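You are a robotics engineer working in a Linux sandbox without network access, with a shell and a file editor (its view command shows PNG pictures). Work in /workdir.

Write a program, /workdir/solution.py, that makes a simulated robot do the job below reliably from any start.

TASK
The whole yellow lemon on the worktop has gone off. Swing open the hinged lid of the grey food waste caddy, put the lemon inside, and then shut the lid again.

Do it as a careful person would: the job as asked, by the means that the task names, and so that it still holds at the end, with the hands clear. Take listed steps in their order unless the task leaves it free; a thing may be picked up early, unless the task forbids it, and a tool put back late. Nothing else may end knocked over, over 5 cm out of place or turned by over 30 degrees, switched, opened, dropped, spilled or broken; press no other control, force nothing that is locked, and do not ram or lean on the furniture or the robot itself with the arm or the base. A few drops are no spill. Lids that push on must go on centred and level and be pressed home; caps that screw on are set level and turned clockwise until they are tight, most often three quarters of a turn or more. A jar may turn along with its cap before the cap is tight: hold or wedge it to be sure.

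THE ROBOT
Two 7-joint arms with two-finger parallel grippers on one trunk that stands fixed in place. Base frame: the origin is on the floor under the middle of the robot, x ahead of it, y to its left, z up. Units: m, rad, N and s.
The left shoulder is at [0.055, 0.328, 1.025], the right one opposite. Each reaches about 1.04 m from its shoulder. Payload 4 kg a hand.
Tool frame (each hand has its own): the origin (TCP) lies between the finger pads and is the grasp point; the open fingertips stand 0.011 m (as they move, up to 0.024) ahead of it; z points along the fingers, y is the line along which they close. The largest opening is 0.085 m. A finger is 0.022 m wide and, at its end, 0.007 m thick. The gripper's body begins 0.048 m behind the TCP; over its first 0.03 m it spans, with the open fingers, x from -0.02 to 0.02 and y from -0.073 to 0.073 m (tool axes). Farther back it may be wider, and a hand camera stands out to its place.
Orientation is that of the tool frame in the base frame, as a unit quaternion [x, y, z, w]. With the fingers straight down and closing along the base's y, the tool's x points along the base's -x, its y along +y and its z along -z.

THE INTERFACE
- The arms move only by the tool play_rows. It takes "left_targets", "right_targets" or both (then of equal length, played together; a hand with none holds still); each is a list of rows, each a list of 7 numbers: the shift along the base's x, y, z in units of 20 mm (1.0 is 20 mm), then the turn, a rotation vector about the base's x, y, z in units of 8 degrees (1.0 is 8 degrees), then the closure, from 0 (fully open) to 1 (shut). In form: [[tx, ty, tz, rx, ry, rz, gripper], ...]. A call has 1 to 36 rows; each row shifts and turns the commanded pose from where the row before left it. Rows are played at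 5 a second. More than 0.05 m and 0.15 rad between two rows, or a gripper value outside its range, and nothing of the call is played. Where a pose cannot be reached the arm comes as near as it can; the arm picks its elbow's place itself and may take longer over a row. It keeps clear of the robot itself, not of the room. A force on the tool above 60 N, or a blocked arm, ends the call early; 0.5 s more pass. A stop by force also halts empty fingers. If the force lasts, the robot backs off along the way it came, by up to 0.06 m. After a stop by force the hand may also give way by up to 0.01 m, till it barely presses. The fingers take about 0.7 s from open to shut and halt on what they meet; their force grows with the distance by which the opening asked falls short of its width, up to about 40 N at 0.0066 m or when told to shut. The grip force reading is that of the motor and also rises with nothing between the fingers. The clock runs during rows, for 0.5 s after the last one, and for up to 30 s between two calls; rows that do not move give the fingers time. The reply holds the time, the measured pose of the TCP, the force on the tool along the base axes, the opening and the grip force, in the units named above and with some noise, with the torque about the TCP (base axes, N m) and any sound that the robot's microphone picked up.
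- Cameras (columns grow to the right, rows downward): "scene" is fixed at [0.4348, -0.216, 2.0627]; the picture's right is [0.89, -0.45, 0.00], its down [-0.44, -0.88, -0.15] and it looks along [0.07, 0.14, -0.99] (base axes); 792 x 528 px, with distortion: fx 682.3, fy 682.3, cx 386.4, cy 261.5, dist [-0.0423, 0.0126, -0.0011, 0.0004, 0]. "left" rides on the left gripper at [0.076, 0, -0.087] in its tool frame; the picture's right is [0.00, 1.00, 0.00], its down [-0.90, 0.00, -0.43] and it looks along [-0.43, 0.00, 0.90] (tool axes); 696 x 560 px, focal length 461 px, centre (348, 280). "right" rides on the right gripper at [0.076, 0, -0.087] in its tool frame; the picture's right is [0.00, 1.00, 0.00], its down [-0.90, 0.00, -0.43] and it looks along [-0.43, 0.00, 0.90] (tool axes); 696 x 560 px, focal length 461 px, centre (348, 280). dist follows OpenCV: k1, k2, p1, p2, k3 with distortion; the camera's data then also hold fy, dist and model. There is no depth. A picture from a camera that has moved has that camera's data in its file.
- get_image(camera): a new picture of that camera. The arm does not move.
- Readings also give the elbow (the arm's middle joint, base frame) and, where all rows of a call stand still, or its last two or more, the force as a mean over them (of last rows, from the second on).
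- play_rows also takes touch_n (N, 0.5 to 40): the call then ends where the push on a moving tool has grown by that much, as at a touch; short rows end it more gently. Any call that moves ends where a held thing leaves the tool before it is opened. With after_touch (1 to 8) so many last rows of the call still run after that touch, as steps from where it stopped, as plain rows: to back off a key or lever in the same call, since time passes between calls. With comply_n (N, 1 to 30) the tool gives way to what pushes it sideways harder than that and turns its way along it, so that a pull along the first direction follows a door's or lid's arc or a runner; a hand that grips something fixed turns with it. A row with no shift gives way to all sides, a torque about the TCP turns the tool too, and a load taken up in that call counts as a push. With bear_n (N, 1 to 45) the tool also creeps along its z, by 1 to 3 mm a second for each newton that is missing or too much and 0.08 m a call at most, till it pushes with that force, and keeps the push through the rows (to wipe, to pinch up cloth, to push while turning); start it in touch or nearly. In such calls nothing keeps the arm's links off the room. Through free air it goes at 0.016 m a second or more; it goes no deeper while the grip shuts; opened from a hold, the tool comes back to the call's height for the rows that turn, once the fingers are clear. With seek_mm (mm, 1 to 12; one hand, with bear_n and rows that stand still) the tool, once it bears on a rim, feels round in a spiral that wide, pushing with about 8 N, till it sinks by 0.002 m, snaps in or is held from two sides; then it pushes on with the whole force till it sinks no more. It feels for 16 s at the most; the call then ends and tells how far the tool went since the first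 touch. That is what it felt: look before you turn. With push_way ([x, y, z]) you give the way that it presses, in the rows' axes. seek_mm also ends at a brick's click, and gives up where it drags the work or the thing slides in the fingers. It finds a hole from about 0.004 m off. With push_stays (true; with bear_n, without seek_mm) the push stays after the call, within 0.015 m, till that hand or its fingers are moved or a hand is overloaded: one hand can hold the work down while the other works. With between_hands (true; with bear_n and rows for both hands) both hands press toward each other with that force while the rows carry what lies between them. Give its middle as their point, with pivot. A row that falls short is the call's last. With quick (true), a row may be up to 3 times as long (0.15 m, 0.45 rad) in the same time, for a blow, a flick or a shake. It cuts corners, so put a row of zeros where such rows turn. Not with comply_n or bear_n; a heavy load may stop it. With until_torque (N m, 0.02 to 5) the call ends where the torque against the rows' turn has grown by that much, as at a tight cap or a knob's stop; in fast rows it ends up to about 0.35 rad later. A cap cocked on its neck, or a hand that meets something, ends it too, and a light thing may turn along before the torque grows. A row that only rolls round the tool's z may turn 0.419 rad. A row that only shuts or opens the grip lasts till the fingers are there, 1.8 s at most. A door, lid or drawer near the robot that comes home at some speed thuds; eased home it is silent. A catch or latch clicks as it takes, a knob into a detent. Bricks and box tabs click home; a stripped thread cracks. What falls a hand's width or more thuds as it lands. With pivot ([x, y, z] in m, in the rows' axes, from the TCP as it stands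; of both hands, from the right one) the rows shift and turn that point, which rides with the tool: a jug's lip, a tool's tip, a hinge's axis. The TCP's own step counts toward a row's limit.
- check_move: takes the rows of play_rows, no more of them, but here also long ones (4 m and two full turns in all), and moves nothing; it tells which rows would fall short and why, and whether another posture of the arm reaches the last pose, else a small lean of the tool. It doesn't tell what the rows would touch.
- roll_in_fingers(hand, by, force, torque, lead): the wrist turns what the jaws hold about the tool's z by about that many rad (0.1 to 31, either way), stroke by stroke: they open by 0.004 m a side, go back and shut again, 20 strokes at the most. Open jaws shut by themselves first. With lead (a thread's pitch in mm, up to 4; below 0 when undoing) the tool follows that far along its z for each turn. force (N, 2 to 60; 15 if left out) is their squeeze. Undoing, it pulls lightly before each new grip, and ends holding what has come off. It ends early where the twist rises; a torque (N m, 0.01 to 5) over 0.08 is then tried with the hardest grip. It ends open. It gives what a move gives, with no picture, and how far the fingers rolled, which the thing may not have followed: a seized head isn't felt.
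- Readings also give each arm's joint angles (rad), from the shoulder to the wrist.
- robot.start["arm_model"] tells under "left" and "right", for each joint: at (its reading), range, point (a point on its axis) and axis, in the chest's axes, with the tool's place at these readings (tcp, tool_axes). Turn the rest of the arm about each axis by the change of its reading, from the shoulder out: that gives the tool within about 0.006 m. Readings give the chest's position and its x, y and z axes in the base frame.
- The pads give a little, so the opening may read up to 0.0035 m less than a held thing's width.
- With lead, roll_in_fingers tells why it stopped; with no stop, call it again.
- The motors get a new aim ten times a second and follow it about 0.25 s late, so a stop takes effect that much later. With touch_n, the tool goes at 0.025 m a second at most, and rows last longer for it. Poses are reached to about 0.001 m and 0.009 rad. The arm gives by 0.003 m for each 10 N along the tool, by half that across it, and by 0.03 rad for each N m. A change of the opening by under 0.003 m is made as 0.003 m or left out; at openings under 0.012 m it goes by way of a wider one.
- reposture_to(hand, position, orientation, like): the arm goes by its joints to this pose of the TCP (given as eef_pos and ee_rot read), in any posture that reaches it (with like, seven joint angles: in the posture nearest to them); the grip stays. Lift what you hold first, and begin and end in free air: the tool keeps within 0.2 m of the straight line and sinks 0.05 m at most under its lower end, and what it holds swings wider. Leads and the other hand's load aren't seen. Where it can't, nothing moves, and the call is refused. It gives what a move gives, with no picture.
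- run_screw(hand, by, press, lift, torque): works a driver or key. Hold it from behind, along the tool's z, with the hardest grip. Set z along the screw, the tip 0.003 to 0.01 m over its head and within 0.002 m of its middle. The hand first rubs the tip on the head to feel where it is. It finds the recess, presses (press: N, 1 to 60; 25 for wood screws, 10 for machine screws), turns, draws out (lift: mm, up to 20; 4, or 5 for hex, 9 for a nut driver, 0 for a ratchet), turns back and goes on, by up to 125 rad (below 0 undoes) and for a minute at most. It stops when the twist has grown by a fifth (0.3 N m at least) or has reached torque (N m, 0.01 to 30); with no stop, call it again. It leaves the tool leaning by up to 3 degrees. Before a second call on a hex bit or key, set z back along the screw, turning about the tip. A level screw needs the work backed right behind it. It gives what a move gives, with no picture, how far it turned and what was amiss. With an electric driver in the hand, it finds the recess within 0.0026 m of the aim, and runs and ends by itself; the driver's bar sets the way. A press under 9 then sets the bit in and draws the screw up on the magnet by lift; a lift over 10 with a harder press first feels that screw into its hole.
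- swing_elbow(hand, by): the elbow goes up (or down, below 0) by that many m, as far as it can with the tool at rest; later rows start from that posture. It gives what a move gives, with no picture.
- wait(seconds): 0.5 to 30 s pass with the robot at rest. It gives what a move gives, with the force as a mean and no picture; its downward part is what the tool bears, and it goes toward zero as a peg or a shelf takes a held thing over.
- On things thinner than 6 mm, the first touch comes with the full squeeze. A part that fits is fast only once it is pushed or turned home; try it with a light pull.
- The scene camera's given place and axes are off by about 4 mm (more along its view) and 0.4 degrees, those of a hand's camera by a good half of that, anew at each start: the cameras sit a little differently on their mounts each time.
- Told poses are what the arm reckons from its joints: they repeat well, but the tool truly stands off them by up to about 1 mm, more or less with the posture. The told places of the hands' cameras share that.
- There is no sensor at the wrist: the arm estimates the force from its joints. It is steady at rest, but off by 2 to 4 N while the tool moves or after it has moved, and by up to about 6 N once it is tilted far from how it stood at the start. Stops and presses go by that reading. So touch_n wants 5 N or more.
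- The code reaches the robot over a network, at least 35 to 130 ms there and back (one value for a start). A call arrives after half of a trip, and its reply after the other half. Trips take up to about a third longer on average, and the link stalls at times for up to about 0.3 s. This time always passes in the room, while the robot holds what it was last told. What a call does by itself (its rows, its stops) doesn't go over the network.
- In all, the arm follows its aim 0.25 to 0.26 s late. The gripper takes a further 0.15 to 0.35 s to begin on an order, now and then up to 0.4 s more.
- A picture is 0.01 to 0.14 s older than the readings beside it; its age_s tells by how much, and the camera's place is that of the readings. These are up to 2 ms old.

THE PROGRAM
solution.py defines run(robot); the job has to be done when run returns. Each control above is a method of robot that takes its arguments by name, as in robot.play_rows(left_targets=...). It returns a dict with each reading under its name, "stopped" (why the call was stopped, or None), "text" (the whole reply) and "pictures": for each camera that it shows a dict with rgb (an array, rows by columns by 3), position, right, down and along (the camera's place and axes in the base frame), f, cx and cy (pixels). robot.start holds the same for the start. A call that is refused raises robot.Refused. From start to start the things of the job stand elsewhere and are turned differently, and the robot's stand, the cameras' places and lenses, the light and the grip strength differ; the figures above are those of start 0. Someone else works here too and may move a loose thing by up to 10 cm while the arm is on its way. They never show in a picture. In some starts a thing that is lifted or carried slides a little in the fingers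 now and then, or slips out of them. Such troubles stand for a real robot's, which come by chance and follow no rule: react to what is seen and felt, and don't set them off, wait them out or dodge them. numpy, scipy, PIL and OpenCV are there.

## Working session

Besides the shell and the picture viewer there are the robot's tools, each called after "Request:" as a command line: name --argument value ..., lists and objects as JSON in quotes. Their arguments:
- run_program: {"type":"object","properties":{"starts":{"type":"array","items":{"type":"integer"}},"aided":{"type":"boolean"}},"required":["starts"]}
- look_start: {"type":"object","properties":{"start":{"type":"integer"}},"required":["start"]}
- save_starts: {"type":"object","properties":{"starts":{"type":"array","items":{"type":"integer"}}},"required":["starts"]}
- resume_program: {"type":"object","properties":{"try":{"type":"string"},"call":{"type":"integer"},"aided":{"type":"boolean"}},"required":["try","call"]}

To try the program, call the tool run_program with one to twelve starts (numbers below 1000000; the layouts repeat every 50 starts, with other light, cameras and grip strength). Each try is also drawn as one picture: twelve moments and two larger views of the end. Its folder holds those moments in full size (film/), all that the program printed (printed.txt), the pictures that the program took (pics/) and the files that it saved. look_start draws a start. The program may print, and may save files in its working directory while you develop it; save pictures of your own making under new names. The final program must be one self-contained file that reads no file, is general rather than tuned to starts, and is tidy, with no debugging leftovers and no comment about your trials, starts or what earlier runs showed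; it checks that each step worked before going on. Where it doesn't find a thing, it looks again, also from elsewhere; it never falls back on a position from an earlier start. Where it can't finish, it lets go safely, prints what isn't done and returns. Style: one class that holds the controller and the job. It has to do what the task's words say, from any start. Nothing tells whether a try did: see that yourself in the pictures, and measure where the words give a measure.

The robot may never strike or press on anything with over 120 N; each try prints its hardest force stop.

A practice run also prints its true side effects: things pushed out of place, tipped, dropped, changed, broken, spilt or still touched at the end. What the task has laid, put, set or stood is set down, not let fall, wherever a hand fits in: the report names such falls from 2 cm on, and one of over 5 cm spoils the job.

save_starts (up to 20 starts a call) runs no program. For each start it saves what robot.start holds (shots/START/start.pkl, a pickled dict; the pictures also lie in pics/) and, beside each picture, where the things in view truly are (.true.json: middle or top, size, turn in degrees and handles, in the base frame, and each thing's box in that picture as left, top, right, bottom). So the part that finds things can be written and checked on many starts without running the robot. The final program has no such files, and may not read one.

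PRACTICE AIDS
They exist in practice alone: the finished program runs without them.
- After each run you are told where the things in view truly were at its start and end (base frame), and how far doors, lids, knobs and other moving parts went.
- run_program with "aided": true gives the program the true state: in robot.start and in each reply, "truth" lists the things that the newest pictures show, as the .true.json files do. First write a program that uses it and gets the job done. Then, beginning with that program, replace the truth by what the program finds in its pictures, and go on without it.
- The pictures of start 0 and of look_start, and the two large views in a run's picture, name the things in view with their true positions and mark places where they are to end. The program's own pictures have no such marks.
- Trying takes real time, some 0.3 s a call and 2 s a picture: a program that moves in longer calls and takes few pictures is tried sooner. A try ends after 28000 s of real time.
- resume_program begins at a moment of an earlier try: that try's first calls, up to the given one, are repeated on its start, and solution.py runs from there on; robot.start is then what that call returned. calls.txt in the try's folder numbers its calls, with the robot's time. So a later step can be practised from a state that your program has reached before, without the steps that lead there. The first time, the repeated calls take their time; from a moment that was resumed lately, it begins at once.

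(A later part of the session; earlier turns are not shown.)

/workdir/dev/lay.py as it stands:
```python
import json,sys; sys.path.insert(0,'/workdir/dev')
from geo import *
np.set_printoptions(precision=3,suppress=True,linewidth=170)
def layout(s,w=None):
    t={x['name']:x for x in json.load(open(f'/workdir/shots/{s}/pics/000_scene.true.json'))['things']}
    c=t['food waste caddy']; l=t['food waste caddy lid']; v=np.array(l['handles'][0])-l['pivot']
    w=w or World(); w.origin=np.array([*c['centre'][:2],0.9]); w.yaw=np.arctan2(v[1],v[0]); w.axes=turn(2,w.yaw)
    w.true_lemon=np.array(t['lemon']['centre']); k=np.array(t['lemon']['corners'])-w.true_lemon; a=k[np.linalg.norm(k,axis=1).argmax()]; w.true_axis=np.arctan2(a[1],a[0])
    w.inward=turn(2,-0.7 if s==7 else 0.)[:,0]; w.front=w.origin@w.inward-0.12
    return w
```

```bash
cd /workdir && sed -n 520,1040p dev/main.py
```

```text
        if not self.resting(hand) and self.caddy is not None:
            self.sweep(hand, *pose_for(hand, rest_joints(hand)))
        if not self.resting(hand):
            self.unfold(hand, WORKTOP + 0.45)

    # ------------------------------------------------------------ seeing

    def calibrate(self, hand):
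        """Where the hand's camera truly sits in the tool frame, from the finger pads in its picture."""
        view = dict(self.robot.start["pictures"][hand], position=np.zeros(3), **CAMERA_AXES)
        points, tangents = pad_edges(self.width(hand))
        spread = np.array([0.002] * 3 + [0.004] * 3)
        error = np.zeros(6)
        for blur in (4, 2, 1):
            def cost(errors):
                seen = support(view, blur, points - CAMERA_PLACE, tangents, *frames(errors))
                return 0.002 * ((errors / spread) ** 2).sum(1) - seen.mean(1)

            error, _ = minimise(cost, error, spread * blur / 4)
        shift, R = frames(error)
        return CAMERA_PLACE - shift @ R, {name: np.array(axis) @ R for name, axis in CAMERA_AXES.items()}

    def look(self, camera):
        reply = self.robot.get_image(camera=camera)
        self.state.update(reply)
        view = dict(reply["pictures"][camera])
        if camera in SIDE:
            (p, R), (place, axes) = self.pose(camera), self.mounts[camera]
            self.aim[camera] = p, R
            view.update({name: R @ axis for name, axis in axes.items()}, position=p + R @ place)
            balls = self.balls(camera)
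            balls = balls[balls[:, 2] > -0.07]
            view["covers"] = np.column_stack([placed(balls[:, :3], p, R), balls[:, 3] + 0.002])
        return view

    def pan(self, hand):
        """Pictures from a hand that is raised at its rest and swung high over the worktop."""
        raised, views = rest_joints(hand) - [0, 0.3, 0.35, 0, 0, 0], []
        if self.take_posture(hand, raised):
            for swing in (0.5, -0.1, -0.7):
                if self.take_posture(hand, np.r_[swing * SIDE[hand], raised[1:]]):
                    views.append(self.look(hand))
            self.take_posture(hand, raised)
        self.take_posture(hand, rest_joints(hand))
        return views

    def lookouts(self):
        """Sets of pictures to seek things in: twice the scene's, with both arms out of the way, then the hands'."""
        for hand in SIDE:
            self.rest(hand)
        for _ in range(2):
            yield [self.look("scene")]
        yield [view for hand in SIDE for view in self.pan(hand)]

    def find_caddy(self):
        """Find the caddy, first of all near where it last was, and tell its lid's state."""
        near = self.caddy
        for views in self.lookouts():
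            fits = [(view, fit_caddy([view], rough, lid, 0.008, (3, 1.5, 0.8))[1], lid)
                    for view in views for rough, lid in caddy_guesses(view, near)]
            best = max(fits, key=lambda fit: evidence(*fit), default=None)
            if best and evidence(*best) > 30:
                view, self.caddy, self.lid = best
                if self.inward is None:
                    self.inward, self.front = worktop_edge(view, self.caddy[:3])
                return
            near = None
        raise RuntimeError("the caddy can't be found")

    def survey(self, view):
        """Refine the caddy's pose from close by; gives how far it was off, or infinity if it isn't seen."""
        fits = [fit_caddy([view], rough, self.lid, 0.002, (2.5, 1.2)) for rough in search_near(view, self.caddy, self.lid, 0.036)]
        score, pose = max(fits, key=lambda fit: fit[0], default=(0.0, None))
        if score < 0.36:
            return np.inf
        if not self.lid:
            # The shut caddy looks much the same from behind.
            _, about = fit_caddy([view], pose + 2 * QUARTER_TURN, 0.0, 0.003, (2.5, 1.2))
            if evidence(view, about, 0.0) > evidence(view, pose, 0.0) + 4:
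                pose = about
        off = np.linalg.norm((pose - self.caddy)[:4] * [1, 1, 1, 0.1])
        self.caddy = pose
        return off

    def confirm(self, views):
        """Fit the caddy to all these pictures at once; tells whether the last one still shows it there."""
        _, self.caddy = fit_caddy(views, self.caddy, self.lid, 0.0015, (2.5, 1.2))
        before, now = (fit_caddy([view], self.caddy, self.lid, 0.0005, (1.2,))[0] for view in views[-2:])
        return now > max(0.5 * before, 0.17)

    def spot_lemon(self, view):
        """The lemon's centre and heading if the picture shows all of it outside the caddy."""
        for centre, heading, (short, long) in yellow_blobs(view, WORKTOP + LEMON_RADIUS):
            if 0.049 < short < 0.068 and long < 0.095 and not self.in_caddy(centre):
                return centre, heading
        return None

    def in_caddy(self, point):
        origin, axes = frames(self.caddy)
        return outside(*((point - origin) @ axes)[:2], 0.078, 0.091, 0.03) < 0

    def sees_lemon_inside(self, view):
        blobs = yellow_blobs(view, self.caddy[2] + CADDY_FLOOR + LEMON_RADIUS)
        return any(self.in_caddy(centre) and size[0] > 0.012 for centre, _, size in blobs)

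    def find_lemon(self):
        """The lemon's centre and heading on the worktop, or None if it lies in the caddy."""
        for views in self.lookouts():
            for view in views:
                lemon = self.spot_lemon(view)
                if lemon or self.sees_lemon_inside(view):
                    return lemon
        raise RuntimeError("the lemon can't be found")

    # ------------------------------------------------------------ planning

    def balls(self, hand):
        return np.vstack([hand_balls(self.width(hand)), self.load[hand]])

    def slack(self, hand, p, R, balls, lid, room):
        """Margins of tool poses: to the room, and to the arm's reach and joint ranges."""
        q = joints_for(hand, p, R)
        wrist, elbow = p - HAND * R[..., 2], elbow_at(hand, q)
        forearm = wrist[..., None, :] + np.linspace(0, 1, 8)[:, None] * (elbow - wrist)[..., None, :]
        points = np.concatenate([placed(balls[:, :3], p, R), forearm], -2)
        origin, axes = frames(self.caddy)
        gap = np.minimum(caddy_gap((points - origin) @ axes, np.asarray(lid)[..., None]), points[..., 2] - WORKTOP)
        gap = np.minimum(gap, self.front + CLEAR_DEPTH - points @ self.inward)
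        gap = (gap - np.r_[balls[:, 3], np.full(8, 0.052)]) / np.r_[np.full(len(balls), room), np.full(8, max(room, 0.03))]
        span = wrist - shoulder(hand)
        # With the elbow swung to the best side, the wrist has to bend only this much.
        least_bend = (np.arccos((unit(span) * R[..., 2]).sum(-1).clip(-1, 1))
                      - np.arccos((unit(span) * unit(wrist - elbow)).sum(-1).clip(-1, 1)))
        return np.stack([gap.min(-1), (0.732 - np.linalg.norm(span, axis=-1)) / 0.04, (2.5 - q[..., 2]) / 0.3,
                         (2.8 - np.abs(q[..., 3])) / 0.8, (q[..., 4] - 0.15) / 0.35, (2.45 - q[..., 4]) / 0.6,
                         (2.0 - least_bend) / 0.25, (2.95 - np.abs(q[..., 5])) / 0.7], -1)

    def ease(self, hand, p, R):
        """A comfortable pose in free air near the given one."""
        balls, spread = self.balls(hand), np.array([0.02] * 3 + [0.15] * 3)

        def poses(changes):
            shift, twist = frames(changes)
            return p + shift, twist @ R

        def cost(changes):
            return penalty(self.slack(hand, *poses(changes), balls, self.lid, 0.04)) + 0.15 * ((changes / spread) ** 2).sum(1)

        return poses(minimise(cost, np.zeros(6), spread, 8)[0])

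    def viewpoint(self, hand, p, R):
        """A pose near the given one from which the camera looks down on the caddy's top and lid, past the fingers."""
        balls, spread = self.balls(hand), np.array([0.06] * 3 + [0.15] * 3)
        corners = ring(0.096, 0.109, 0.04, 0.0, 8)[0] + [0.096, 0, 0]
        corners = placed(np.vstack([corners, corners @ turn(1, self.lid)]) + HINGE, *frames(self.caddy))

        def poses(changes):
            shift, twist = frames(changes)
            return p + shift, twist @ R

        def cost(changes):
            places, turns = poses(changes)
            local = ((corners - places[:, None]) @ turns - CAMERA_PLACE) @ np.transpose(list(CAMERA_AXES.values()))
            x, y = np.moveaxis(local[..., :2] / local[..., 2:].clip(min=0.01), -1, 0)
            cut = (np.abs(x) - 0.66).clip(min=0) + (np.abs(y + 0.18) - 0.36).clip(min=0)
            low = (0.65 - unit(places + turns @ CAMERA_PLACE - corners[:8].mean(0))[:, 2]).clip(min=0)
            return (penalty(self.slack(hand, places, turns, balls, self.lid, 0.07)) + 8 * cut.mean(1) + 8 * low ** 2
                    + 0.02 * ((changes / spread) ** 2).sum(1))

        return poses(minimise(cost, np.zeros(6), 2 * spread, 20)[0])

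    def plan_route(self, hand, first, goal, load):
        """The cost and poses of a short sweep from joint angles round the caddy to a pose; infinite if it would touch."""
        last, balls = joints_for(hand, *goal), np.vstack([hand_balls(0.08), load])

        def route(bends, count):
            t = np.linspace(0, 1, count)[:, None]
            bow = np.sin(np.pi * t) * bends[..., None, :6] + np.sin(2 * np.pi * t) * bends[..., None, 6:]
            return pose_for(hand, first + t * (last - first) + bow)

        def cost(bends):
            p, R = route(bends, 31)
            slack = self.slack(hand, p, R, balls, self.lid, 0.05)
            # Half a stride is taken off each gap, so that the thin lid can't hide between two poses.
            gap = slack[..., 0] - np.linalg.norm(np.gradient(p, axis=1), axis=-1) / 2 / 0.05
            slack[..., 0] = 1 + 2 * (gap - 1).clip(max=0) + 2 * gap.clip(max=0)
            costs = penalty(slack)
            if len(load):
                # A load stays low and over the middle of the free strip, where a slip does least harm.
                costs += ((p @ self.inward - self.front - 0.13) / 0.12) ** 4 + 2 * (p[..., 2] - WORKTOP)
            return costs.mean(1) + 0.3 * (bends[:, :6] ** 2 + 4 * bends[:, 6:] ** 2).sum(1)

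        spread = min(1.0, np.abs(last - first).max() + 0.05) * np.repeat([0.3, 0.1], 6)
        for scatter in (0, 1.5, 2.5):
            seeds = scatter * spread * RANDOM.normal(size=(300 if scatter else 1, 12))
            bends, value = minimise(cost, seeds[cost(seeds).argmin()], spread, 14, 96)
            p, R = route(bends, 100)
            gaps = 0.05 * self.slack(hand, p, R, balls, self.lid, 0.05)[:, 0]
            if gaps.min() > min(0.015, gaps[0], max(gaps[-1], 0)) - 0.003:
                p[-1], R[-1] = goal
                return value, p[1:], R[1:]
        return np.inf, None, None

    def tab_pose(self, pinch, lean, lid, gap=0.0):
        """Tool poses that hold the tab, or stand off it by a gap, at lid angles and leans."""
        across, roll, flip = pinch
        origin, axes = frames(self.caddy)
        lid_axes = axes @ turn(1, -lid)
        R = lid_axes @ turn(1, -lean) @ turn(0, np.pi + roll)
        contact = np.array([across, 0, pad_tip(TAB_WIDTH * np.cos(roll)) - pinch_depth(roll)])
        tab = origin + axes @ HINGE + lid_axes @ TAB + np.asarray(gap)[..., None] * lid_axes[..., 0]
        return tab - R @ contact, R * [flip, flip, 1]

    def plan_swings(self):
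        """Ways to swing the lid, the best first: cost, hand, pinch and the lean at each angle of the arc."""
        balls, plans = hand_balls(0.075, with_fingertips=False), []
        for hand in SIDE:
            for across, roll, (low, high), (shut_low, shut_high) in PINCHES:
                for flip in (1, -1):
                    pinch = across, np.radians(roll), flip
                    degrees = np.arange(low, high + 1, 2.5)
                    leans = np.radians(degrees)
                    gaps = seat(pinch, leans).clip(min=0)
                    p, R = self.tab_pose(pinch, leans, ARC[:, None], gaps)
                    costs = penalty(self.slack(hand, p, R, balls, ARC[:, None], 0.01)) + (gaps / 0.003) ** 2
                    costs[0, (degrees < shut_low) | (degrees > shut_high)] = np.inf
                    q = joints_for(hand, p, R)
                    # A rolled pinch creeps along the pads when it pivots on the tab.
                    pivoting = 2 * (leans - leans[:, None]) ** 2 + 0.3 * abs(roll) * np.abs(leans - leans[:, None])
                    total, trail = costs[0], []
                    for k in range(1, len(ARC)):
                        ways = total[:, None] + ((q[k] - q[k - 1][:, None]) ** 2).sum(-1) + pivoting
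                        trail.append(ways.argmin(0))
                        total = ways.min(0) + costs[k]
                    picks = [total.argmin()]
                    for before in reversed(trail):
                        picks.append(before[picks[-1]])
                    plans.append((total.min() + 0.05 * abs(roll), hand, pinch, leans[picks[::-1]]))
        return sorted(plans, key=lambda plan: plan[0])

    def plan_grasp(self, hand, centre, heading, like=None):
        """The cost and pose of the best grip round the lemon's waist; if given, with the hand turned like an earlier one."""
        balls, limits = hand_balls(0.08), np.array([0.3, 0.95, 0.2])

        def rotation(angles, yaw):
            return turn(2, yaw + angles[..., 0]) @ turn(1, angles[..., 1]) @ turn(0, np.pi + angles[..., 2])

        def cost(angles, yaw):
            R = rotation(angles, yaw)[:, None]
            p = centre + 0.003 * UP + np.array([0, 0, 0.05])[:, None] * UP - np.array([0, 0.05, 0])[:, None] * R[..., 2]
            slack = self.slack(hand, p, R, balls[balls[:, 2] < -0.02], self.lid, 0.015)
            return penalty(slack).mean(1) + 0.5 * ((angles / limits) ** 2 + 4 * (angles / limits) ** 8).sum(1)

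        yaws = [heading, heading + np.pi]
        if like is not None:
            yaws = [max(yaws, key=lambda yaw: np.trace(rotation(np.zeros(3), yaw) @ like.T))]
        options = [(*minimise(lambda angles: cost(angles, yaw), np.zeros(3), limits / 2, 6), yaw) for yaw in yaws]
        angles, value, yaw = min(options, key=lambda option: option[1])
        return value, centre + 0.003 * UP, rotation(angles, yaw)

    def plan_descent(self, hand, load):
        """The cost and poses of the best way from above the caddy down to its floor, or as deep as the arm gets."""
        origin, axes = frames(self.caddy)
        balls = np.vstack([hand_balls(0.07), load])
        lowest = CADDY_FLOOR + LEMON_REACH + 0.01

        def path(ends, t):
            bottom = ends[..., None, :6].clip(min=[-1, -1, lowest, -9, -9, -9])
            top = bottom * [1, 1, 0, 1, 1, 1] + np.insert(ends[..., None, 6:], 2, 0.26, -1)
            p, R = frames(top + t[:, None] * (bottom - top))
            return origin + p @ axes.T, R * [1, -1, -1]

        def cost(ends, t=np.linspace(0, 1, 12)):
            p, R = path(ends, t)
            costs = penalty(self.slack(hand, p, R, balls, OPEN, 0.012))
            inside = outside(ends[:, 0], ends[:, 1], 0.05, 0.06, 0.02).clip(min=0)
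            return (costs.mean(1) + costs.max(1) + 60 * np.abs(ends[:, 2] - lowest) + 1000 * inside
                    + (ends[:, 4:6] ** 2).sum(1) + (ends[:, 8:] ** 2).sum(1))

        seeds = np.zeros((3000, 11))
        seeds[:, :6] = RANDOM.uniform([-0.05, -0.06, lowest, -np.pi, -0.65, -0.65], [0.05, 0.06, 0.14, np.pi, 0.65, 0.65], (3000, 6))
        seeds = seeds[np.argsort(cost(seeds, np.ones(1)))[:150]]
        spread = [0.01, 0.01, 0.015, 0.2, 0.1, 0.1, 0.03, 0.03, 0.1, 0.1, 0.1]
        results = []
        for _ in range(3):
            seeds = seeds[np.argsort(cost(seeds))]
            results.append(minimise(cost, seeds[0], spread, 16, 120))
            seeds = np.vstack([seeds[np.cos(seeds[:, 3] - seeds[0, 3]) < 0.8], seeds[-1]])
        ends, value = min(results, key=lambda result: result[1])
        return value, *path(ends, np.linspace(0, 1, 12))

    def appraise(self, hand, lemon):
        """What it costs a hand to fetch the lemon, to carry it over the caddy and to take it down inside."""
        grasp, p, R = self.plan_grasp(hand, *lemon)
        load = self.lemon_balls(R, lemon[1])
        descent, ps, Rs = self.plan_descent(hand, load)
        fetch = self.plan_route(hand, rest_joints(hand), self.ease(hand, p - 0.11 * R[:, 2], R), NO_BALLS)[0]
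        carry = self.plan_route(hand, joints_for(hand, p + 0.05 * UP, R), (ps[0], Rs[0]), load)[0]
        return grasp + fetch, carry, descent

    # ------------------------------------------------------------ the lid

    def stand_off(self, pinch, lean, distance):
        # Leaning a little more keeps the gap from costing any reach.
        p, R = self.tab_pose(pinch, lean + 0.07 * max(lean, 0), self.lid, seat(pinch, lean) + 0.008)
        return p - distance * R[:, 2], R

    def reach_tab(self, hand, pinch, lean, press):
        """Bring the open fingers to the lid's rim on both sides of the tab, looking on the way."""
        if not self.travel(hand, *self.viewpoint(hand, *self.stand_off(pinch, lean, 0.1))):
            return False
        views = [self.look(hand)]
        if self.survey(views[0]) > 0.045 or not self.travel(hand, *self.ease(hand, *self.stand_off(pinch, lean, 0.09))):
            return False
        views.append(self.look(hand))
        if not self.confirm(views):
            return False
        self.follow(hand, *self.stand_off(pinch, lean, 0.03), step=0.012)
        if not self.confirm(views + [self.look(hand)]):
            return False
        # Closing fingers also advance, so most of their closing is done before they touch.
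        self.opening[hand] = TAB_WIDTH + 0.008
        return (self.follow(hand, *self.stand_off(pinch, lean, 0.0), step=0.005, touch_n=15)
                and self.follow(hand, *self.tab_pose(pinch, lean, self.lid, seat(pinch, lean) - press), step=0.002))

    def holds_tab(self, hand):
        return abs(self.width(hand) - TAB_WIDTH) < 0.0025 and self.state[hand + "_grasp_force"] > 3

    def tab_path(self, pinch, leans, arc):
        """Tool poses that carry the pinched tab along the arc, ending firmly shut or just short of the open stop."""
        p, R = self.tab_pose(pinch, leans[0], arc[0], np.array([seat(pinch, leans[0]), 0.0]))
        seated = (p[0] - p[1]) @ R
        angles = np.interp(arc, ARC, ARC - np.radians(np.r_[0.6, np.zeros(len(ARC) - 2), 1.5]))
        # The upright lid is kept in slight tension: pushed down, it would tip the caddy backward.
        p, R = self.tab_pose(pinch, leans, angles, np.interp(angles, [0, 1.45, OPEN], [0, 0.002, 0.0008]))
        return p + R @ seated, R

    def swing_once(self, plan, goal, press):
        """Pinch the tab and carry it along the lid's arc; tells whether the lid is then seen at its goal."""
        _, hand, pinch, leans = plan
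        arc, leans = (ARC, leans) if goal else (ARC[::-1], leans[::-1])
        held = self.reach_tab(hand, pinch, leans[0], press)
        if held:
            self.grip(hand, TAB_WIDTH - 0.0045)
            held = self.holds_tab(hand)
        if held:
            p, R = self.tab_path(pinch, leans, arc)
            held = self.follow(hand, p[1:-1], R[1:-1], step=0.01) and self.follow(hand, p[-1], R[-1], step=0.001)
            held = held and self.holds_tab(hand)
        if held:
            self.lid = goal
        self.back_off(hand)
        return held and self.travel(hand, *self.viewpoint(hand, *self.aim[hand])) and self.survey(self.look(hand)) < 0.045

    def back_off(self, hand):
        """Open the fingers and take them away from the tab: outward from the hinge, then backward."""
        self.grip(hand, FULL_OPENING)
        (p, R), (origin, axes) = self.aim[hand], frames(self.caddy)
        outward = unit((p - origin) @ axes * [1, 0, 1] - HINGE) @ axes.T
        self.follow(hand, [p + 0.008 * outward, p + 0.008 * outward - 0.03 * R[:, 2]], [R, R], step=0.006)
        self.follow(hand, *self.ease(hand, p + 0.008 * outward - 0.08 * R[:, 2], R), step=0.015)

    def swing_lid(self, goal):
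        for attempt in range(8):
            if self.lid == goal:
                return
            plans = self.plan_swings()
            plans = [plan for plan in plans if plan[0] < plans[0][0] + 6]
            # The open lid would give way to the fingers, so only the shut one is pressed.
            press = (0.0012 if goal else -0.0005) + 0.0005 * (attempt % 3)
            swung = self.swing_once(plans[attempt // 2 % len(plans)], goal, press)
            if not (swung and goal):
                self.find_caddy()
        if self.lid != goal:
            raise RuntimeError("the lid's tab can't be held")

    # ------------------------------------------------------------ the lemon

    def lemon_balls(self, R, heading):
        """The lemon in the frame of a tool that has just gripped it."""
        along = turn(2, heading)[:, 0] @ R
        return np.array([[*(k * along - 0.003 * UP @ R), radius] for k, radius in ((-0.022, 0.021), (0, 0.03), (0.022, 0.021))])

    def holds_lemon(self, hand):
        if self.opening[hand] == 0 and self.width(hand) > 0.035:
            return True
        self.load[hand] = NO_BALLS
        return False

    def pick_lemon(self, hand, lemon):
        _, p, R = self.plan_grasp(hand, *lemon)
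        for distance in (0.11, 0.06):
            if not self.travel(hand, *self.ease(hand, p - distance * R[:, 2], R)):
                return False
            expected, lemon = lemon, self.spot_lemon(self.look(hand))
            if lemon is None or np.linalg.norm(lemon[0] - expected[0]) > distance / 4 or abs(np.sin(lemon[1] - expected[1])) > 0.5:
                return False
            _, p, R = self.plan_grasp(hand, *lemon, like=R)
        self.follow(hand, p - 0.05 * R[:, 2], R, step=0.01)
        if self.follow(hand, p, R, step=0.005, touch_n=15):
            self.grip(hand, 0.0)
        if not self.holds_lemon(hand):
            self.grip(hand, FULL_OPENING)
            self.follow(hand, p - 0.08 * R[:, 2], R, step=0.015)
            return False
        self.load[hand], self.picked_at = self.lemon_balls(R, lemon[1]), (p, R)
        self.follow(hand, p + 0.05 * UP, R, step=0.01)
        return self.holds_lemon(hand)

    def clearance(self, hand, floor):
        """How high the held lemon hangs over a level."""
        load = self.load[hand]
        return (placed(load[:, :3], *self.aim[hand])[:, 2] - load[:, 3]).min() - floor

    def set_down(self, hand, floor, opening):
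        """Lower the held lemon onto what lies under it and let go."""
        p, R = self.aim[hand]
        self.follow(hand, p - max(self.clearance(hand, floor), 0.001) * UP, R, step=0.004, touch_n=10)
        self.load[hand] = NO_BALLS
        self.grip(hand, opening)

    def lay_down(self, hand, p, R):
        """Put the held lemon back on the worktop, at a pose like the one that picked it up."""
        if not self.travel(hand, p + 0.04 * UP, R) and self.holds_lemon(hand):
            self.unfold(hand, WORKTOP + 0.45)
            self.travel(hand, p + 0.04 * UP, R)
        if self.holds_lemon(hand):
            self.set_down(hand, WORKTOP, FULL_OPENING)
            self.follow(hand, self.aim[hand][0] - 0.1 * R[:, 2], R, step=0.015)

    def hand_over(self, hand, heading):
        """Lay the held lemon beside the caddy, where and how the other arm takes it best."""
        (other,), (p, R) = set(SIDE) - {hand}, self.picked_at
        along, options = np.cross(UP, self.inward), []
        side = np.sign((p - self.caddy[:3]) @ along)
        for offset in (0.22, 0.27, 0.33, 0.4):
            spot = (self.caddy[:3] @ along + side * offset) * along + (self.front + 0.11) * self.inward + p[2] * UP
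            bearing = np.arctan2(*(spot - shoulder(other))[1::-1])
            turned = turn(2, (bearing - heading + np.pi / 2) % np.pi - np.pi / 2) @ R
            cost = penalty(self.slack(hand, spot + 0.04 * UP, turned, self.balls(hand), self.lid, 0.03))
            options.append((cost + sum(self.appraise(other, (spot, bearing))), spot, turned))
        self.lay_down(hand, *min(options, key=lambda option: option[0])[1:])

    def put_in(self, hand):
        """Take the held lemon down to the caddy's floor; tells whether it is seen to lie there."""
        for _ in range(3):
            _, p, R = self.plan_descent(hand, self.load[hand])
            if not self.travel(hand, p[0], R[0]):
                return False
            before, view = self.caddy, self.look(hand)
            if not self.holds_lemon(hand):
                return self.sees_lemon_inside(view)
            off = self.survey(view)
            if off > 0.04:
                return False
            if off > 0.008:
                continue
            p += self.caddy[:3] - before[:3]
            self.follow(hand, p, R, step=0.005, touch_n=15)
            reached = np.linalg.norm(p - self.aim[hand][0], axis=1).argmin()
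            floor = self.caddy[2] + CADDY_FLOOR
            if self.holds_lemon(hand) and self.clearance(hand, floor) < 0.045:
                self.set_down(hand, floor, 0.072)
            self.follow(hand, p[reached::-1], R[reached::-1], step=0.012)
            if not self.holds_lemon(hand):
                self.grip(hand, FULL_OPENING)
                return self.sees_lemon_inside(self.look(hand))
        return False

    def bin_lemon(self):
        for _ in range(7):
            lemon = self.find_lemon()
            if lemon is None:
                return
            costs = {hand: self.appraise(hand, lemon) for hand in SIDE}
            ways = {(a, b): costs[a][0] + (costs[a][1] if a == b else 4.5) + costs[b][2] for a in SIDE for b in SIDE}
            picker, placer = min(ways, key=ways.get)
            if self.pick_lemon(picker, lemon):
                if picker != placer:
                    self.hand_over(picker, lemon[1])
                elif self.put_in(picker):
                    return
            self.let_go()
            self.find_caddy()
            self.swing_lid(OPEN)
        raise RuntimeError("the lemon can't be brought into the caddy")

    # ------------------------------------------------------------ the job

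    def let_go(self):
        for hand in SIDE:
            if self.holds_lemon(hand):
                self.lay_down(hand, *self.picked_at)
            if self.opening[hand] != FULL_OPENING:
                self.grip(hand, FULL_OPENING)

    def run(self):
        steps = [("open the lid", lambda: self.swing_lid(OPEN)), ("put the lemon inside", self.bin_lemon),
                 ("shut the lid", lambda: self.swing_lid(0.0))]
        try:
            for hand in SIDE:
                self.unfold(hand, WORKTOP + 0.32)
            self.find_caddy()
            while steps:
                steps[0][1]()
                steps.pop(0)
            print("Done: the lemon lies in the caddy and the lid is shut.")
        except (RuntimeError, self.robot.Refused) as trouble:
            print(f"Not done: {', '.join(name for name, _ in steps)} ({trouble}).")
            self.let_go()
        for hand in SIDE:
            self.rest(hand)


def run(robot):
    CaddyJob(robot).run()
```

```bash
cd /workdir && ls dev && cat dev/log.py && cat dev/relay.py && ls runs/031_start96 && cat runs/031_start96/printed.txt && cut -c1-220 runs/031_start96/log.txt | tail -90
```

```text
D.pkl
base.py
blind.py
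c1.py
cf.py
col.py
diag.py
ev.py
ev2.py
fake.py
fault.py
fc.py
geo.py
lay.py
log.py
ls.py
ls2.pkl
ls2.py
ls3.py
ls4.py
m0.png
main.py
main_v1.py
main_v2.py
main_v3.py
main_v4.py
main_v5.py
mont.py
p1.py
p2.py
p3.py
p4.py
p5.py
p6.py
r1.py
r2.py
relay.py
see.py
t1.py
t2.py
tab.py
tp.py
tune.py
v1.py
v2.py
v3.py
v4.py
vis0.py
vis1.py
z.png
zoom.py


import pickle, time as _time
np.set_printoptions(precision=3, suppress=True, linewidth=200)
_print = print
_log = open('log.txt', 'w')
def print(*a):
    _print(*a, file=_log, flush=True)
    if isinstance(a[0], str) and a[0].startswith(('Done', 'Not done', 'END')): _print(*a)
class Logged(CaddyJob):
    truth = {}
    views = []
    def t(s): return '%5.1f' % s.state['time_s']
    def true_caddy(s):
        c, l = s.truth.get('food waste caddy'), s.truth.get('food waste caddy lid')
        return None if not (c and l) else (np.array(c['centre']), np.radians(c['yaw'] - 90), l['now'], np.array(l['handles'][0]))
    def err(s):
        t = s.true_caddy()
        if t is None or s.caddy is None: return ''
        o, A = frames(s.caddy); L = A @ turn(1, -s.lid)
        return 'true %s lid %.0f xy err %s tab err(u,s,n) %s' % (t[0][:2], t[2], np.round((o - t[0])[:2] * 1000), np.round((o + A @ HINGE + L @ [.1965, 0, .004] - t[3]) @ L * 1000, 1))
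    def look(s, camera):
        v = super().look(camera)
        for t in s.state.get('truth') or []: s.truth[t['name']] = t
        s.views.append(dict(view=dict(v), camera=camera, caddy=s.caddy, lid=s.lid, truth=dict(s.truth), why=__import__('inspect').stack()[1].function, t=s.state['time_s']))
        s.last = v
        return v
    def note(s, hand, reply):
        aim = s.aim[hand]; ok = super().note(hand, reply)
        if not ok or np.linalg.norm(s.pose(hand)[0] - aim[0]) > .003: print(s.t(), '  !!' if not ok else '  ..', hand, reply['stopped'], [(k, reply[k]) for k in reply if not k.startswith(('left_', 'right_', 'chest', 'time', 'text', 'pict', 'truth', 'stopped'))], s.state[hand + '_wrist_force'], (s.pose(hand)[0] - aim[0]) * 1000, '%.3f' % Rotation.from_matrix(s.pose(hand)[1] @ aim[1].T).magnitude(), s.state[hand + '_joint angles'])
        for l in reply['text'].split('\n'):
            if 'sound' in l or 'thud' in l or 'heard' in l: print(s.t(), '  ##', l)
        return ok
    def survey(s, view):
        r = super().survey(view)
        print(s.t(), 'survey %.4f score %.2f' % (r, fit_caddy([s.last], s.caddy, s.lid, 0.0001, (1.2,))[0]), s.err()); return r
    def confirm(s, views):
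        r = super().confirm(views)
        print(s.t(), 'confirm', r, 'score %.2f' % fit_caddy(views[-1:], s.caddy, s.lid, 0.0005, (1.2,))[0], s.err()); return r
    def find_caddy(s):
        super().find_caddy(); print(s.t(), 'find_caddy', s.caddy, '%.0f' % np.degrees(s.lid), s.err())
    def sees_lemon_inside(s, view):
        r = super().sees_lemon_inside(view); print(s.t(), 'inside', r, s.truth.get('lemon', {}).get('centre')); return r
    def spot_lemon(s, view):
        r = super().spot_lemon(view); t = s.truth.get('lemon')
        print(s.t(), 'lemon', r and (r[0], round(float(r[1]), 2)), t and t['centre'], '' if r else yellow_blobs(view, .929)); return r
    def grip(s, hand, o):
        super().grip(hand, o)
        if o < .08: print(s.t(), 'grip', hand, '%.4f' % o, s.width(hand), s.state[hand + '_grasp_force'], s.state[hand + '_wrist_force'])
    def raise_elbow(s, hand):
        e = lambda: np.linalg.norm(elbow_at(hand, joints_for(hand, *s.aim[hand])) - s.state[hand + '_elbow']); a = e()
        super().raise_elbow(hand)
        print(s.t(), 'at', hand, s.pose(hand)[0], 'elbow off %.3f -> %.3f' % (a, e()), np.round(s.state[hand + '_joint angles'], 2))
    def swing_once(s, plan, goal, press):
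        print(s.t(), 'SWING %.1f' % plan[0], plan[1], np.array(plan[2]), np.degrees(plan[3][::4])); r = super().swing_once(plan, goal, press); print(s.t(), 'swing', r); return r
    def pick_lemon(s, hand, lemon):
        r = super().pick_lemon(hand, lemon); print(s.t(), 'PICK', hand, r, s.width(hand)); return r
    def put_in(s, hand):
        r = super().put_in(hand); print(s.t(), 'PUT', hand, r, s.truth.get('lemon', {}).get('centre'), s.err()); return r
    def back_off(s, hand):
        print(s.t(), 'back_off', s.width(hand), s.state[hand + '_wrist_force'], s.state[hand + '_joint angles']); super().back_off(hand)
    def hand_over(s, hand, h):
        print(s.t(), 'HANDOVER'); super().hand_over(hand, h)
    def appraise(s, hand, lemon):
        r = super().appraise(hand, lemon); print(s.t(), 'appraise', hand, lemon[0], np.array(r)); return r
    def plan_route(s, hand, first, goal, load):
        r = super().plan_route(hand, first, goal, load)
        if __import__('inspect').stack()[1].function == 'sweep':
            print(s.t(), 'route', hand, '%.2f' % r[0], 'NO ROUTE !!' if r[1] is None else 'gap %.0f' % (50 * s.slack(hand, r[1], r[2], s.balls(hand), s.lid, .05)[:, 0].min()))
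        return r
    def set_down(s, hand, floor, o):
        a = s.pose(hand)[0]; super().set_down(hand, floor, o); print(s.t(), 'set_down', a, s.pose(hand)[0], 'tilt %.0f' % np.degrees(np.arccos(min(1, -s.pose(hand)[1][2, 2]))))
def run(robot):
    j = Logged(robot); j.views = []; j.truth = {}
    try: j.run()
    finally:
        for v in j.views: v['view'].pop('gradients', None)
        pickle.dump(j.views, open('views.pkl', 'wb'))
        print('END', j.t(), 'cpu %.0f' % _time.process_time())


class Relay(Logged):
    forced = False
    def hand_over(s, hand, h):
        s.forced = True
        super().hand_over(hand, h)
    def appraise(s, hand, lemon):
        r = list(super().appraise(hand, lemon))
        if not s.forced:
            if hand == 'left': r[2] += 100
            else: r[0] += 100
        return tuple(r)
Logged = Relay
calls.txt
film
film.png
log.txt
pics
printed.txt
solution.py
views.pkl
Not done: put the lemon inside, shut the lid (the lemon can't be found).
END 174.3 cpu 23
 19.9 find_caddy [ 0.602 -0.165  0.9    5.55  -0.001  0.   ] 0 true [ 0.604 -0.161] lid -0 xy err [-2. -4.] tab err(u,s,n) [ 1.9 -3.8  0.1]
 19.9 SWING 0.4 right [-0.009  0.    -1.   ] [ 15.   -2.5 -22.5 -42.5]
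 19.9 route right 0.00 gap 70
 34.1 at right [ 0.559 -0.149  1.209] elbow off 0.039 -> 0.039 [ 0.34  0.49 -0.38  0.76  0.48  1.81  1.9 ]
 34.1 survey 0.0038 score 0.48 true [ 0.604 -0.161] lid -0 xy err [-0. -1.] tab err(u,s,n) [1.  0.3 1.3]
 34.1 route right 0.00 gap 69
 36.7 at right [ 0.665 -0.222  1.191] elbow off 0.037 -> 0.037 [ 0.18  0.61 -0.36  0.63  0.5   1.67  2.08]
 36.7 confirm True score 0.45 true [ 0.604 -0.161] lid -0 xy err [-0. -1.] tab err(u,s,n) [ 1.1 -0.2  1.1]
 38.6 confirm True score 0.45 true [ 0.604 -0.161] lid -0 xy err [-0. -1.] tab err(u,s,n) [ 1.1 -0.3  1.2]
 43.8 grip right 0.0655 0.07 28.4 [0.3, 0.6, 1.4]
 57.3   .. right None [("right joints allow a turn about the tool's z of", [4.712, -1.571])] [-0.7, 4.8, 5.4] [-0.31   0.57   3.174] 0.005 [1.07, 0.508, -0.12, 0.942, 1.185, 1.929, 1.536]
 57.3 back_off 0.07 [-0.7, 4.8, 5.4] [1.07, 0.508, -0.12, 0.942, 1.185, 1.929, 1.536]
 59.9   .. right None [("right joints allow a turn about the tool's z of", [4.712, -1.571])] [-0.3, 3.5, -0.8] [-0.81   0.97   3.074] 0.005 [1.072, 0.508, -0.12, 0.944, 1.187, 1.93, 1.534]
 63.1 route right 0.01 gap 68
 64.8 at right [ 0.435 -0.013  1.338] elbow off 0.012 -> 0.012 [ 1.16  0.39 -0.07  0.76  0.93  1.89  1.64]
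 64.8 survey 0.0166 score 0.65 true [ 0.594 -0.149] lid 108 xy err [-1. -1.] tab err(u,s,n) [ 0.5 -0.6 -0.6]
 64.8 swing True
 64.8 route right 0.04 gap 55
 74.8 at right [ 0.138 -0.677  1.177] elbow off 0.014 -> 0.014 [-0.41 -0.04  0.92  1.47  0.02  1.55 -0.01]
 74.8 lemon (array([0.845, 0.12 , 0.929]), 0.27) [0.847, 0.124, 0.928] 
 74.8 appraise left [0.845 0.12  0.929] [0.286 0.531 5.28 ]
 74.8 appraise right [0.845 0.12  0.929] [2.922 2.141 0.004]
 74.8 route left 0.04 gap 39
 87.1 at left [0.787 0.11  1.024] elbow off 0.057 -> 0.057 [ 0.25  0.85 -0.44  0.84  0.72  1.11 -0.9 ]
 87.1 lemon (array([0.848, 0.125, 0.929]), 0.24) [0.847, 0.124, 0.928] 
 87.1 route left 0.02 gap 41
 88.9 at left [0.816 0.119 0.982] elbow off 0.059 -> 0.059 [ 0.22  0.93 -0.44  0.82  0.77  1.03 -0.89]
 88.9 lemon (array([0.848, 0.126, 0.929]), 0.23) [0.847, 0.124, 0.928] 
 95.3 grip left 0.0000 0.05 39.8 [-2.4, -0.2, 2.8]
 97.1 PICK left True 0.0496
 97.1 HANDOVER
 97.1 appraise right [ 0.769 -0.014  0.932] [1.863 2.734 0.001]
 97.1 appraise right [0.804 0.022 0.932] [1.678 1.659 0.004]
 97.1 appraise right [0.846 0.065 0.932] [2.057 2.055 0.001]
 97.1 appraise right [0.894 0.115 0.932] [12.633  4.291  0.004]
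 97.1 route left inf NO ROUTE !!
 97.1 at left [0.848 0.126 0.983] elbow off 0.048 -> 0.048 [ 0.24  1.03 -0.44  0.6   0.73  1.12 -0.76]
 97.1 route left inf NO ROUTE !!
 97.1 at left [0.848 0.126 0.983] elbow off 0.048 -> 0.048 [ 0.24  1.03 -0.44  0.6   0.73  1.12 -0.76]
 97.1 route left inf NO ROUTE !!
 97.1 at left [0.848 0.126 0.983] elbow off 0.048 -> 0.048 [ 0.24  1.03 -0.44  0.6   0.73  1.12 -0.76]
105.3   !! left None [('left hand out of reach, approached as far as the arm can', 'row 5 (row 5: joint 4 at its end (1 is at the shoulder); short by 0.025 m and 0.0 rad)'), ("left joints allow a turn about the tool's z 
112.0 route left inf NO ROUTE !!
112.0 at left [0.138 0.677 1.177] elbow off 0.005 -> 0.005 [-1.23 -0.    0.12  1.45  0.    1.55  0.  ]
112.0 route left inf NO ROUTE !!
112.0 at left [0.138 0.677 1.177] elbow off 0.005 -> 0.005 [-1.23 -0.    0.12  1.45  0.    1.55  0.  ]
112.0 route left inf NO ROUTE !!
112.0 at left [0.138 0.677 1.177] elbow off 0.005 -> 0.005 [-1.23 -0.    0.12  1.45  0.    1.55  0.  ]
129.9   ## heard: thud, thud
129.9 set_down [0.138 0.677 1.177] [0.138 0.677 0.936] tilt 8
134.0   .. left None [("left joints allow a turn about the tool's z of", [1.047, -4.887])] [0.9, -1.4, -1.6] [0.166 0.555 3.145] 0.002 [-1.765, 0.068, 0.264, 2.046, -0.63, 1.176, 1.927]
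134.0 route left 0.00 gap 102
137.2 at left [0.138 0.678 1.18 ] elbow off 0.005 -> 0.005 [-1.34  0.    0.02  1.44 -0.    1.56  0.  ]
137.2 find_caddy [ 0.593 -0.154  0.9    5.55  -0.002  0.002] 108 true [ 0.594 -0.149] lid 108 xy err [-1. -5.] tab err(u,s,n) [-1.1 -2.7 -2.6]
137.2 lemon None [0.095, 0.34, 0.028] []
137.2 inside False [0.095, 0.34, 0.028]
137.2 lemon None [0.095, 0.34, 0.028] []
137.2 inside False [0.095, 0.34, 0.028]
174.3 lemon None [0.095, 0.34, 0.028] [(array([0.24 , 0.426, 0.929]), np.float64(-1.2400084302749574), array([0.022, 0.033]))]
174.3 inside False [0.095, 0.34, 0.028]
174.3 lemon None [0.095, 0.34, 0.028] [(array([0.264, 0.315, 0.929]), np.float64(-1.4560614432007382), array([0.021, 0.033]))]
174.3 inside False [0.095, 0.34, 0.028]
174.3 lemon None [0.095, 0.34, 0.028] [(array([0.222, 0.209, 0.929]), np.float64(-1.9422543955264717), array([0.019, 0.028]))]
174.3 inside False [0.095, 0.34, 0.028]
174.3 lemon None [0.095, 0.34, 0.028] []
174.3 inside False [0.095, 0.34, 0.028]
174.3 lemon None [0.095, 0.34, 0.028] [(array([ 0.263, -0.05 ,  0.929]), np.float64(-1.9269571338349336), array([0.013, 0.018]))]
174.3 inside False [0.095, 0.34, 0.028]
174.3 lemon None [0.095, 0.34, 0.028] [(array([0.219, 0.059, 0.929]), np.float64(-1.506985172291653), array([0.023, 0.029]))]
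174.3 inside False [0.095, 0.34, 0.028]
Not done: put the lemon inside, shut the lid (the lemon can't be found).
END 174.3 cpu 23
```

```bash
cd /workdir && cat dev/r2.py && cat dev/p3.py && cat dev/fault.py
```

```text
import sys,time; sys.path.insert(0,'/workdir/dev')
from p3 import *
from multiprocessing import Pool
np.set_printoptions(precision=2,suppress=True,linewidth=220)
NO=np.zeros((0,4))
def scene(k):
    rng=np.random.default_rng(k); j,w=job(k%30); j.lid=OPEN
    if k<30: return j,(w.true_lemon,w.true_axis)
    along=np.cross(UP,j.inward); c=j.caddy[:3]+along*rng.uniform(-.07,.07); c+=(j.front+rng.uniform(.075,.19)-c@j.inward)*j.inward
    j.caddy=np.r_[c,rng.uniform(-np.pi,np.pi),0,0]; o,A=frames(j.caddy)
    while True:
        l=c+along*rng.uniform(.14,.62); l+=(j.front+rng.uniform(.03,.22)-l@j.inward)*j.inward; l[2]=.929
        if outside(*((l-o)@A)[:2],.095,.108,.035)>.06 and l@along<.47: return j,(l,rng.uniform(0,np.pi))
def appraise(j,h,lemon):
    g,p,R=j.plan_grasp(h,*lemon); load=j.lemon_balls(R,lemon[1]); d,P,RR=j.plan_descent(h,load)
    f=j.plan_route(h,rest_joints(h),j.ease(h,p-.11*R[:,2],R),NO)[0]
    c=j.plan_route(h,joints_for(h,p+.05*UP,R),(P[0],RR[0]),load)[0]
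    return g,f,c,d
def work(k):
    j,lemon=scene(k); t=time.time(); r={h:appraise(j,h,lemon) for h in SIDE}; o,A=frames(j.caddy)
    return k,j.caddy,lemon[0],((lemon[0]-o)@A)[:2],r,time.time()-t
if __name__=='__main__':
    with Pool(2) as p:
        for k,c,l,lc,r,t in p.imap(work,range(int(sys.argv[1]),int(sys.argv[2]))):
            best=min(sum(v) for v in r.values())
            if k<30 or best>5: print(k,c[:2],'%4.0f'%np.degrees(c[3]),l[:2],lc,'L',np.array(r['left']),'R',np.array(r['right']),'best %.1f  %.0fs'%(best,t),flush=True)
import sys,time,pickle; sys.path.insert(0,'/workdir/dev')
from lay import layout
from main import *
class Fake:
    Refused=KeyError
    def __init__(s,k): s.start=pickle.load(open(f'/workdir/shots/{k}/start.pkl','rb'))
def job(s):
    w=layout(s); j=CaddyJob(Fake(s)); j.caddy=np.r_[w.origin,w.yaw,0,0]
    j.inward,j.front=worktop_edge(j.robot.start['pictures']['scene'],w.origin); return j,w
if __name__=='__main__':
  for s in (map(int,sys.argv[1:]) if sys.argv[1:] else range(30)):
    j,w=job(s); t=time.time(); pl=j.plan_swings()[0]; t1=time.time()
    print(s,w.origin[:2],'%4.0f'%np.degrees(w.yaw),'swing %.1f'%pl[0],pl[1],np.array(pl[2]),np.degrees(pl[3][::6]),'%.1fs'%(t1-t),'lemon',w.true_lemon[:2])
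    j.lid=OPEN
    for h in SIDE:
        g=j.plan_grasp(h,w.true_lemon,w.true_axis); load=j.lemon_balls(g[2],w.true_axis); t=time.time(); v,p,R=j.plan_descent(h,load)
        sl=j.slack(h,p,R,np.vstack([hand_balls(.07),load]),OPEN,.012).min(0)
        print('    %5s grasp %6.1f tilt %2.0f | desc %6.1f h %.3f tilt %2.0f..%2.0f gap %.2f min %.2f@%d %.1fs'%(h,g[0],np.degrees(np.arccos(-g[2][2,2])),v,p[-1,2]-.9,*np.degrees(np.arccos(-R[[0,-1],2,2])),sl[0],sl[1:].min(),sl[1:].argmin()+1,time.time()-t))

_Base = Logged
class Logged(_Base):
    dropped = 0
    def follow(s, hand, p, R, step=0.025, **o):
        who = __import__('inspect').stack()
        if len(s.load[hand]) and who[1].function == 'travel' and who[2].function == 'put_in' and not s.dropped:
            s.dropped = 1
            frac = [0.15, 0.3, 0.45, 0.6, 0.8][int(abs(s.truth['lemon']['centre'][1]) * 1000) % 5]
            k = max(2, int(len(p) * frac))
            super().follow(hand, p[:k], R[:k], step)
            print(s.t(), 'FAULT drop at', frac, s.pose(hand)[0])
            s.grip(hand, 0.07); s.grip(hand, 0.0)
            s.state['stopped'] = 'the held thing left the tool'
            return False
        return super().follow(hand, p, R, step, **o)
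```

```bash
cd /workdir && ls runs/031_start96/pics | head -30; cat dev/lay.py; ls shots | wc -l; ls shots | tr '\n' ' '
```

```text
000_left.json
000_left.png
000_right.json
000_right.png
000_scene.json
000_scene.png
007_scene.json
007_scene.png
011_right.json
011_right.png
014_right.json
014_right.png
016_right.json
016_right.png
030_right.json
030_right.png
034_scene.json
034_scene.png
038_left.json
038_left.png
041_left.json
041_left.png
059_scene.json
059_scene.png
060_scene.json
060_scene.png
061_scene.json
061_scene.png
064_left.json
064_left.png
import json,sys; sys.path.insert(0,'/workdir/dev')
from geo import *
np.set_printoptions(precision=3,suppress=True,linewidth=170)
def layout(s,w=None):
    t={x['name']:x for x in json.load(open(f'/workdir/shots/{s}/pics/000_scene.true.json'))['things']}
    c=t['food waste caddy']; l=t['food waste caddy lid']; v=np.array(l['handles'][0])-l['pivot']
    w=w or World(); w.origin=np.array([*c['centre'][:2],0.9]); w.yaw=np.arctan2(v[1],v[0]); w.axes=turn(2,w.yaw)
    w.true_lemon=np.array(t['lemon']['centre']); k=np.array(t['lemon']['corners'])-w.true_lemon; a=k[np.linalg.norm(k,axis=1).argmax()]; w.true_axis=np.arctan2(a[1],a[0])
    w.inward=turn(2,-0.7 if s==7 else 0.)[:,0]; w.front=w.origin@w.inward-0.12
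    return w
30
0 1 10 11 12 13 14 15 16 17 18 19 2 20 21 22 23 24 25 26 27 28 29 3 4 5 6 7 8 9 
```

View /workdir/runs/031_start96/film.png

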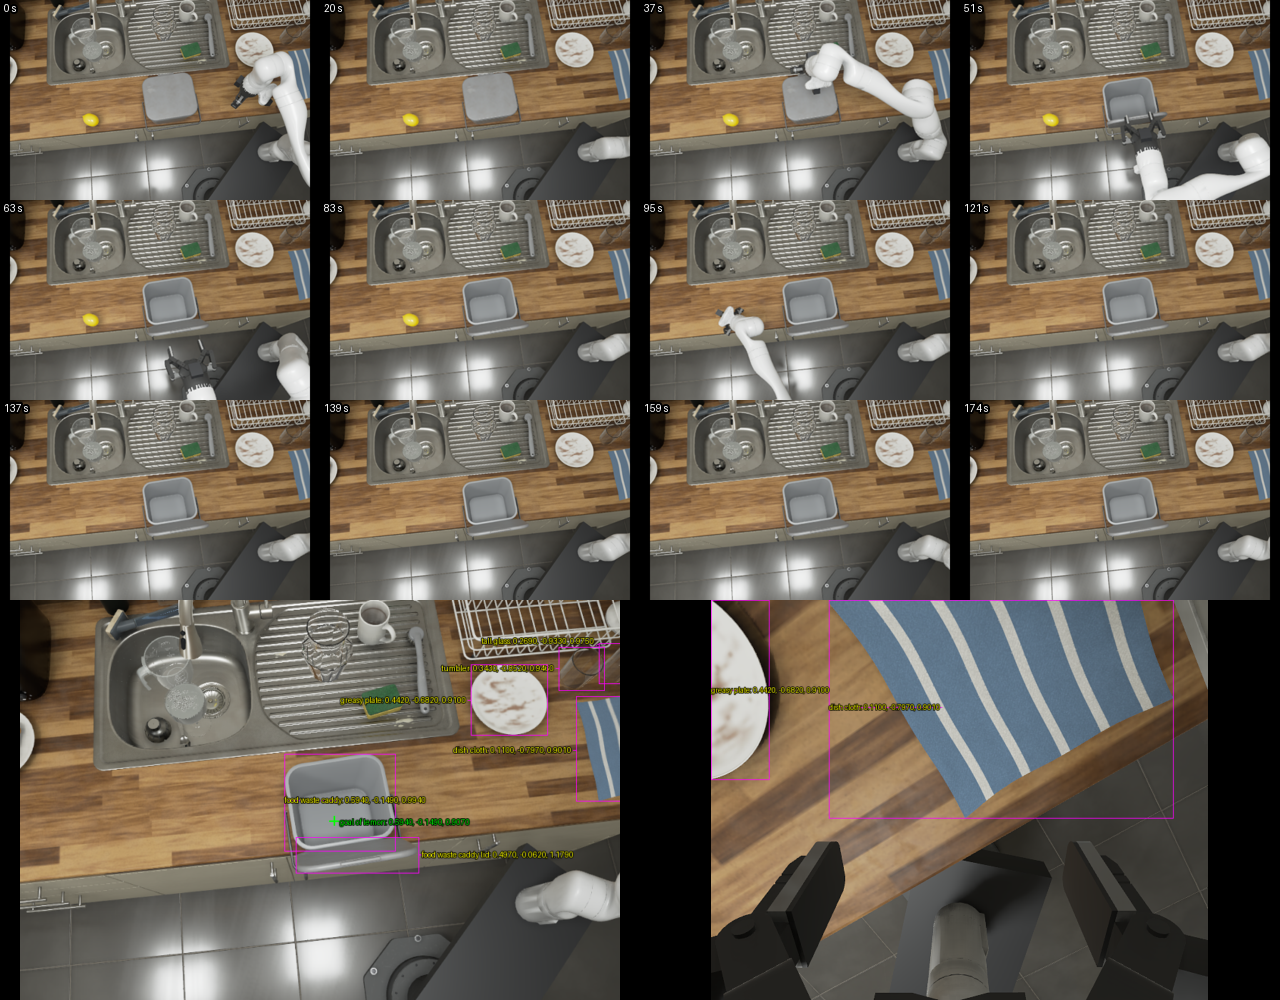

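Request:
save_starts --starts '[30,31,32,33,34,35,36,37,38,39,40,41,42,43,44,45,46,47,48,49]'

```text
shots/30: start.pkl, pics/000_scene.true.json, pics/000_right.true.json, pics/000_left.true.json
shots/31: start.pkl, pics/000_scene.true.json, pics/000_right.true.json, pics/000_left.true.json
shots/32: start.pkl, pics/000_scene.true.json, pics/000_right.true.json, pics/000_left.true.json
shots/33: start.pkl, pics/000_scene.true.json, pics/000_right.true.json, pics/000_left.true.json
shots/34: start.pkl, pics/000_scene.true.json, pics/000_right.true.json, pics/000_left.true.json
shots/35: start.pkl, pics/000_scene.true.json, pics/000_right.true.json, pics/000_left.true.json
shots/36: start.pkl, pics/000_scene.true.json, pics/000_right.true.json, pics/000_left.true.json
shots/37: start.pkl, pics/000_scene.true.json, pics/000_right.true.json, pics/000_left.true.json
shots/38: start.pkl, pics/000_scene.true.json, pics/000_right.true.json, pics/000_left.true.json
shots/39: start.pkl, pics/000_scene.true.json, pics/000_right.true.json, pics/000_left.true.json
shots/40: start.pkl, pics/000_scene.true.json, pics/000_right.true.json, pics/000_left.true.json
shots/41: start.pkl, pics/000_scene.true.json, pics/000_right.true.json, pics/000_left.true.json
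shots/42: start.pkl, pics/000_scene.true.json, pics/000_right.true.json, pics/000_left.true.json
shots/43: start.pkl, pics/000_scene.true.json, pics/000_right.true.json, pics/000_left.true.json
shots/44: start.pkl, pics/000_scene.true.json, pics/000_right.true.json, pics/000_left.true.json
shots/45: start.pkl, pics/000_scene.true.json, pics/000_right.true.json, pics/000_left.true.json
shots/46: start.pkl, pics/000_scene.true.json, pics/000_right.true.json, pics/000_left.true.json
shots/47: start.pkl, pics/000_scene.true.json, pics/000_right.true.json, pics/000_left.true.json
shots/48: start.pkl, pics/000_scene.true.json, pics/000_right.true.json, pics/000_left.true.json
shots/49: start.pkl, pics/000_scene.true.json, pics/000_right.true.json, pics/000_left.true.json
```

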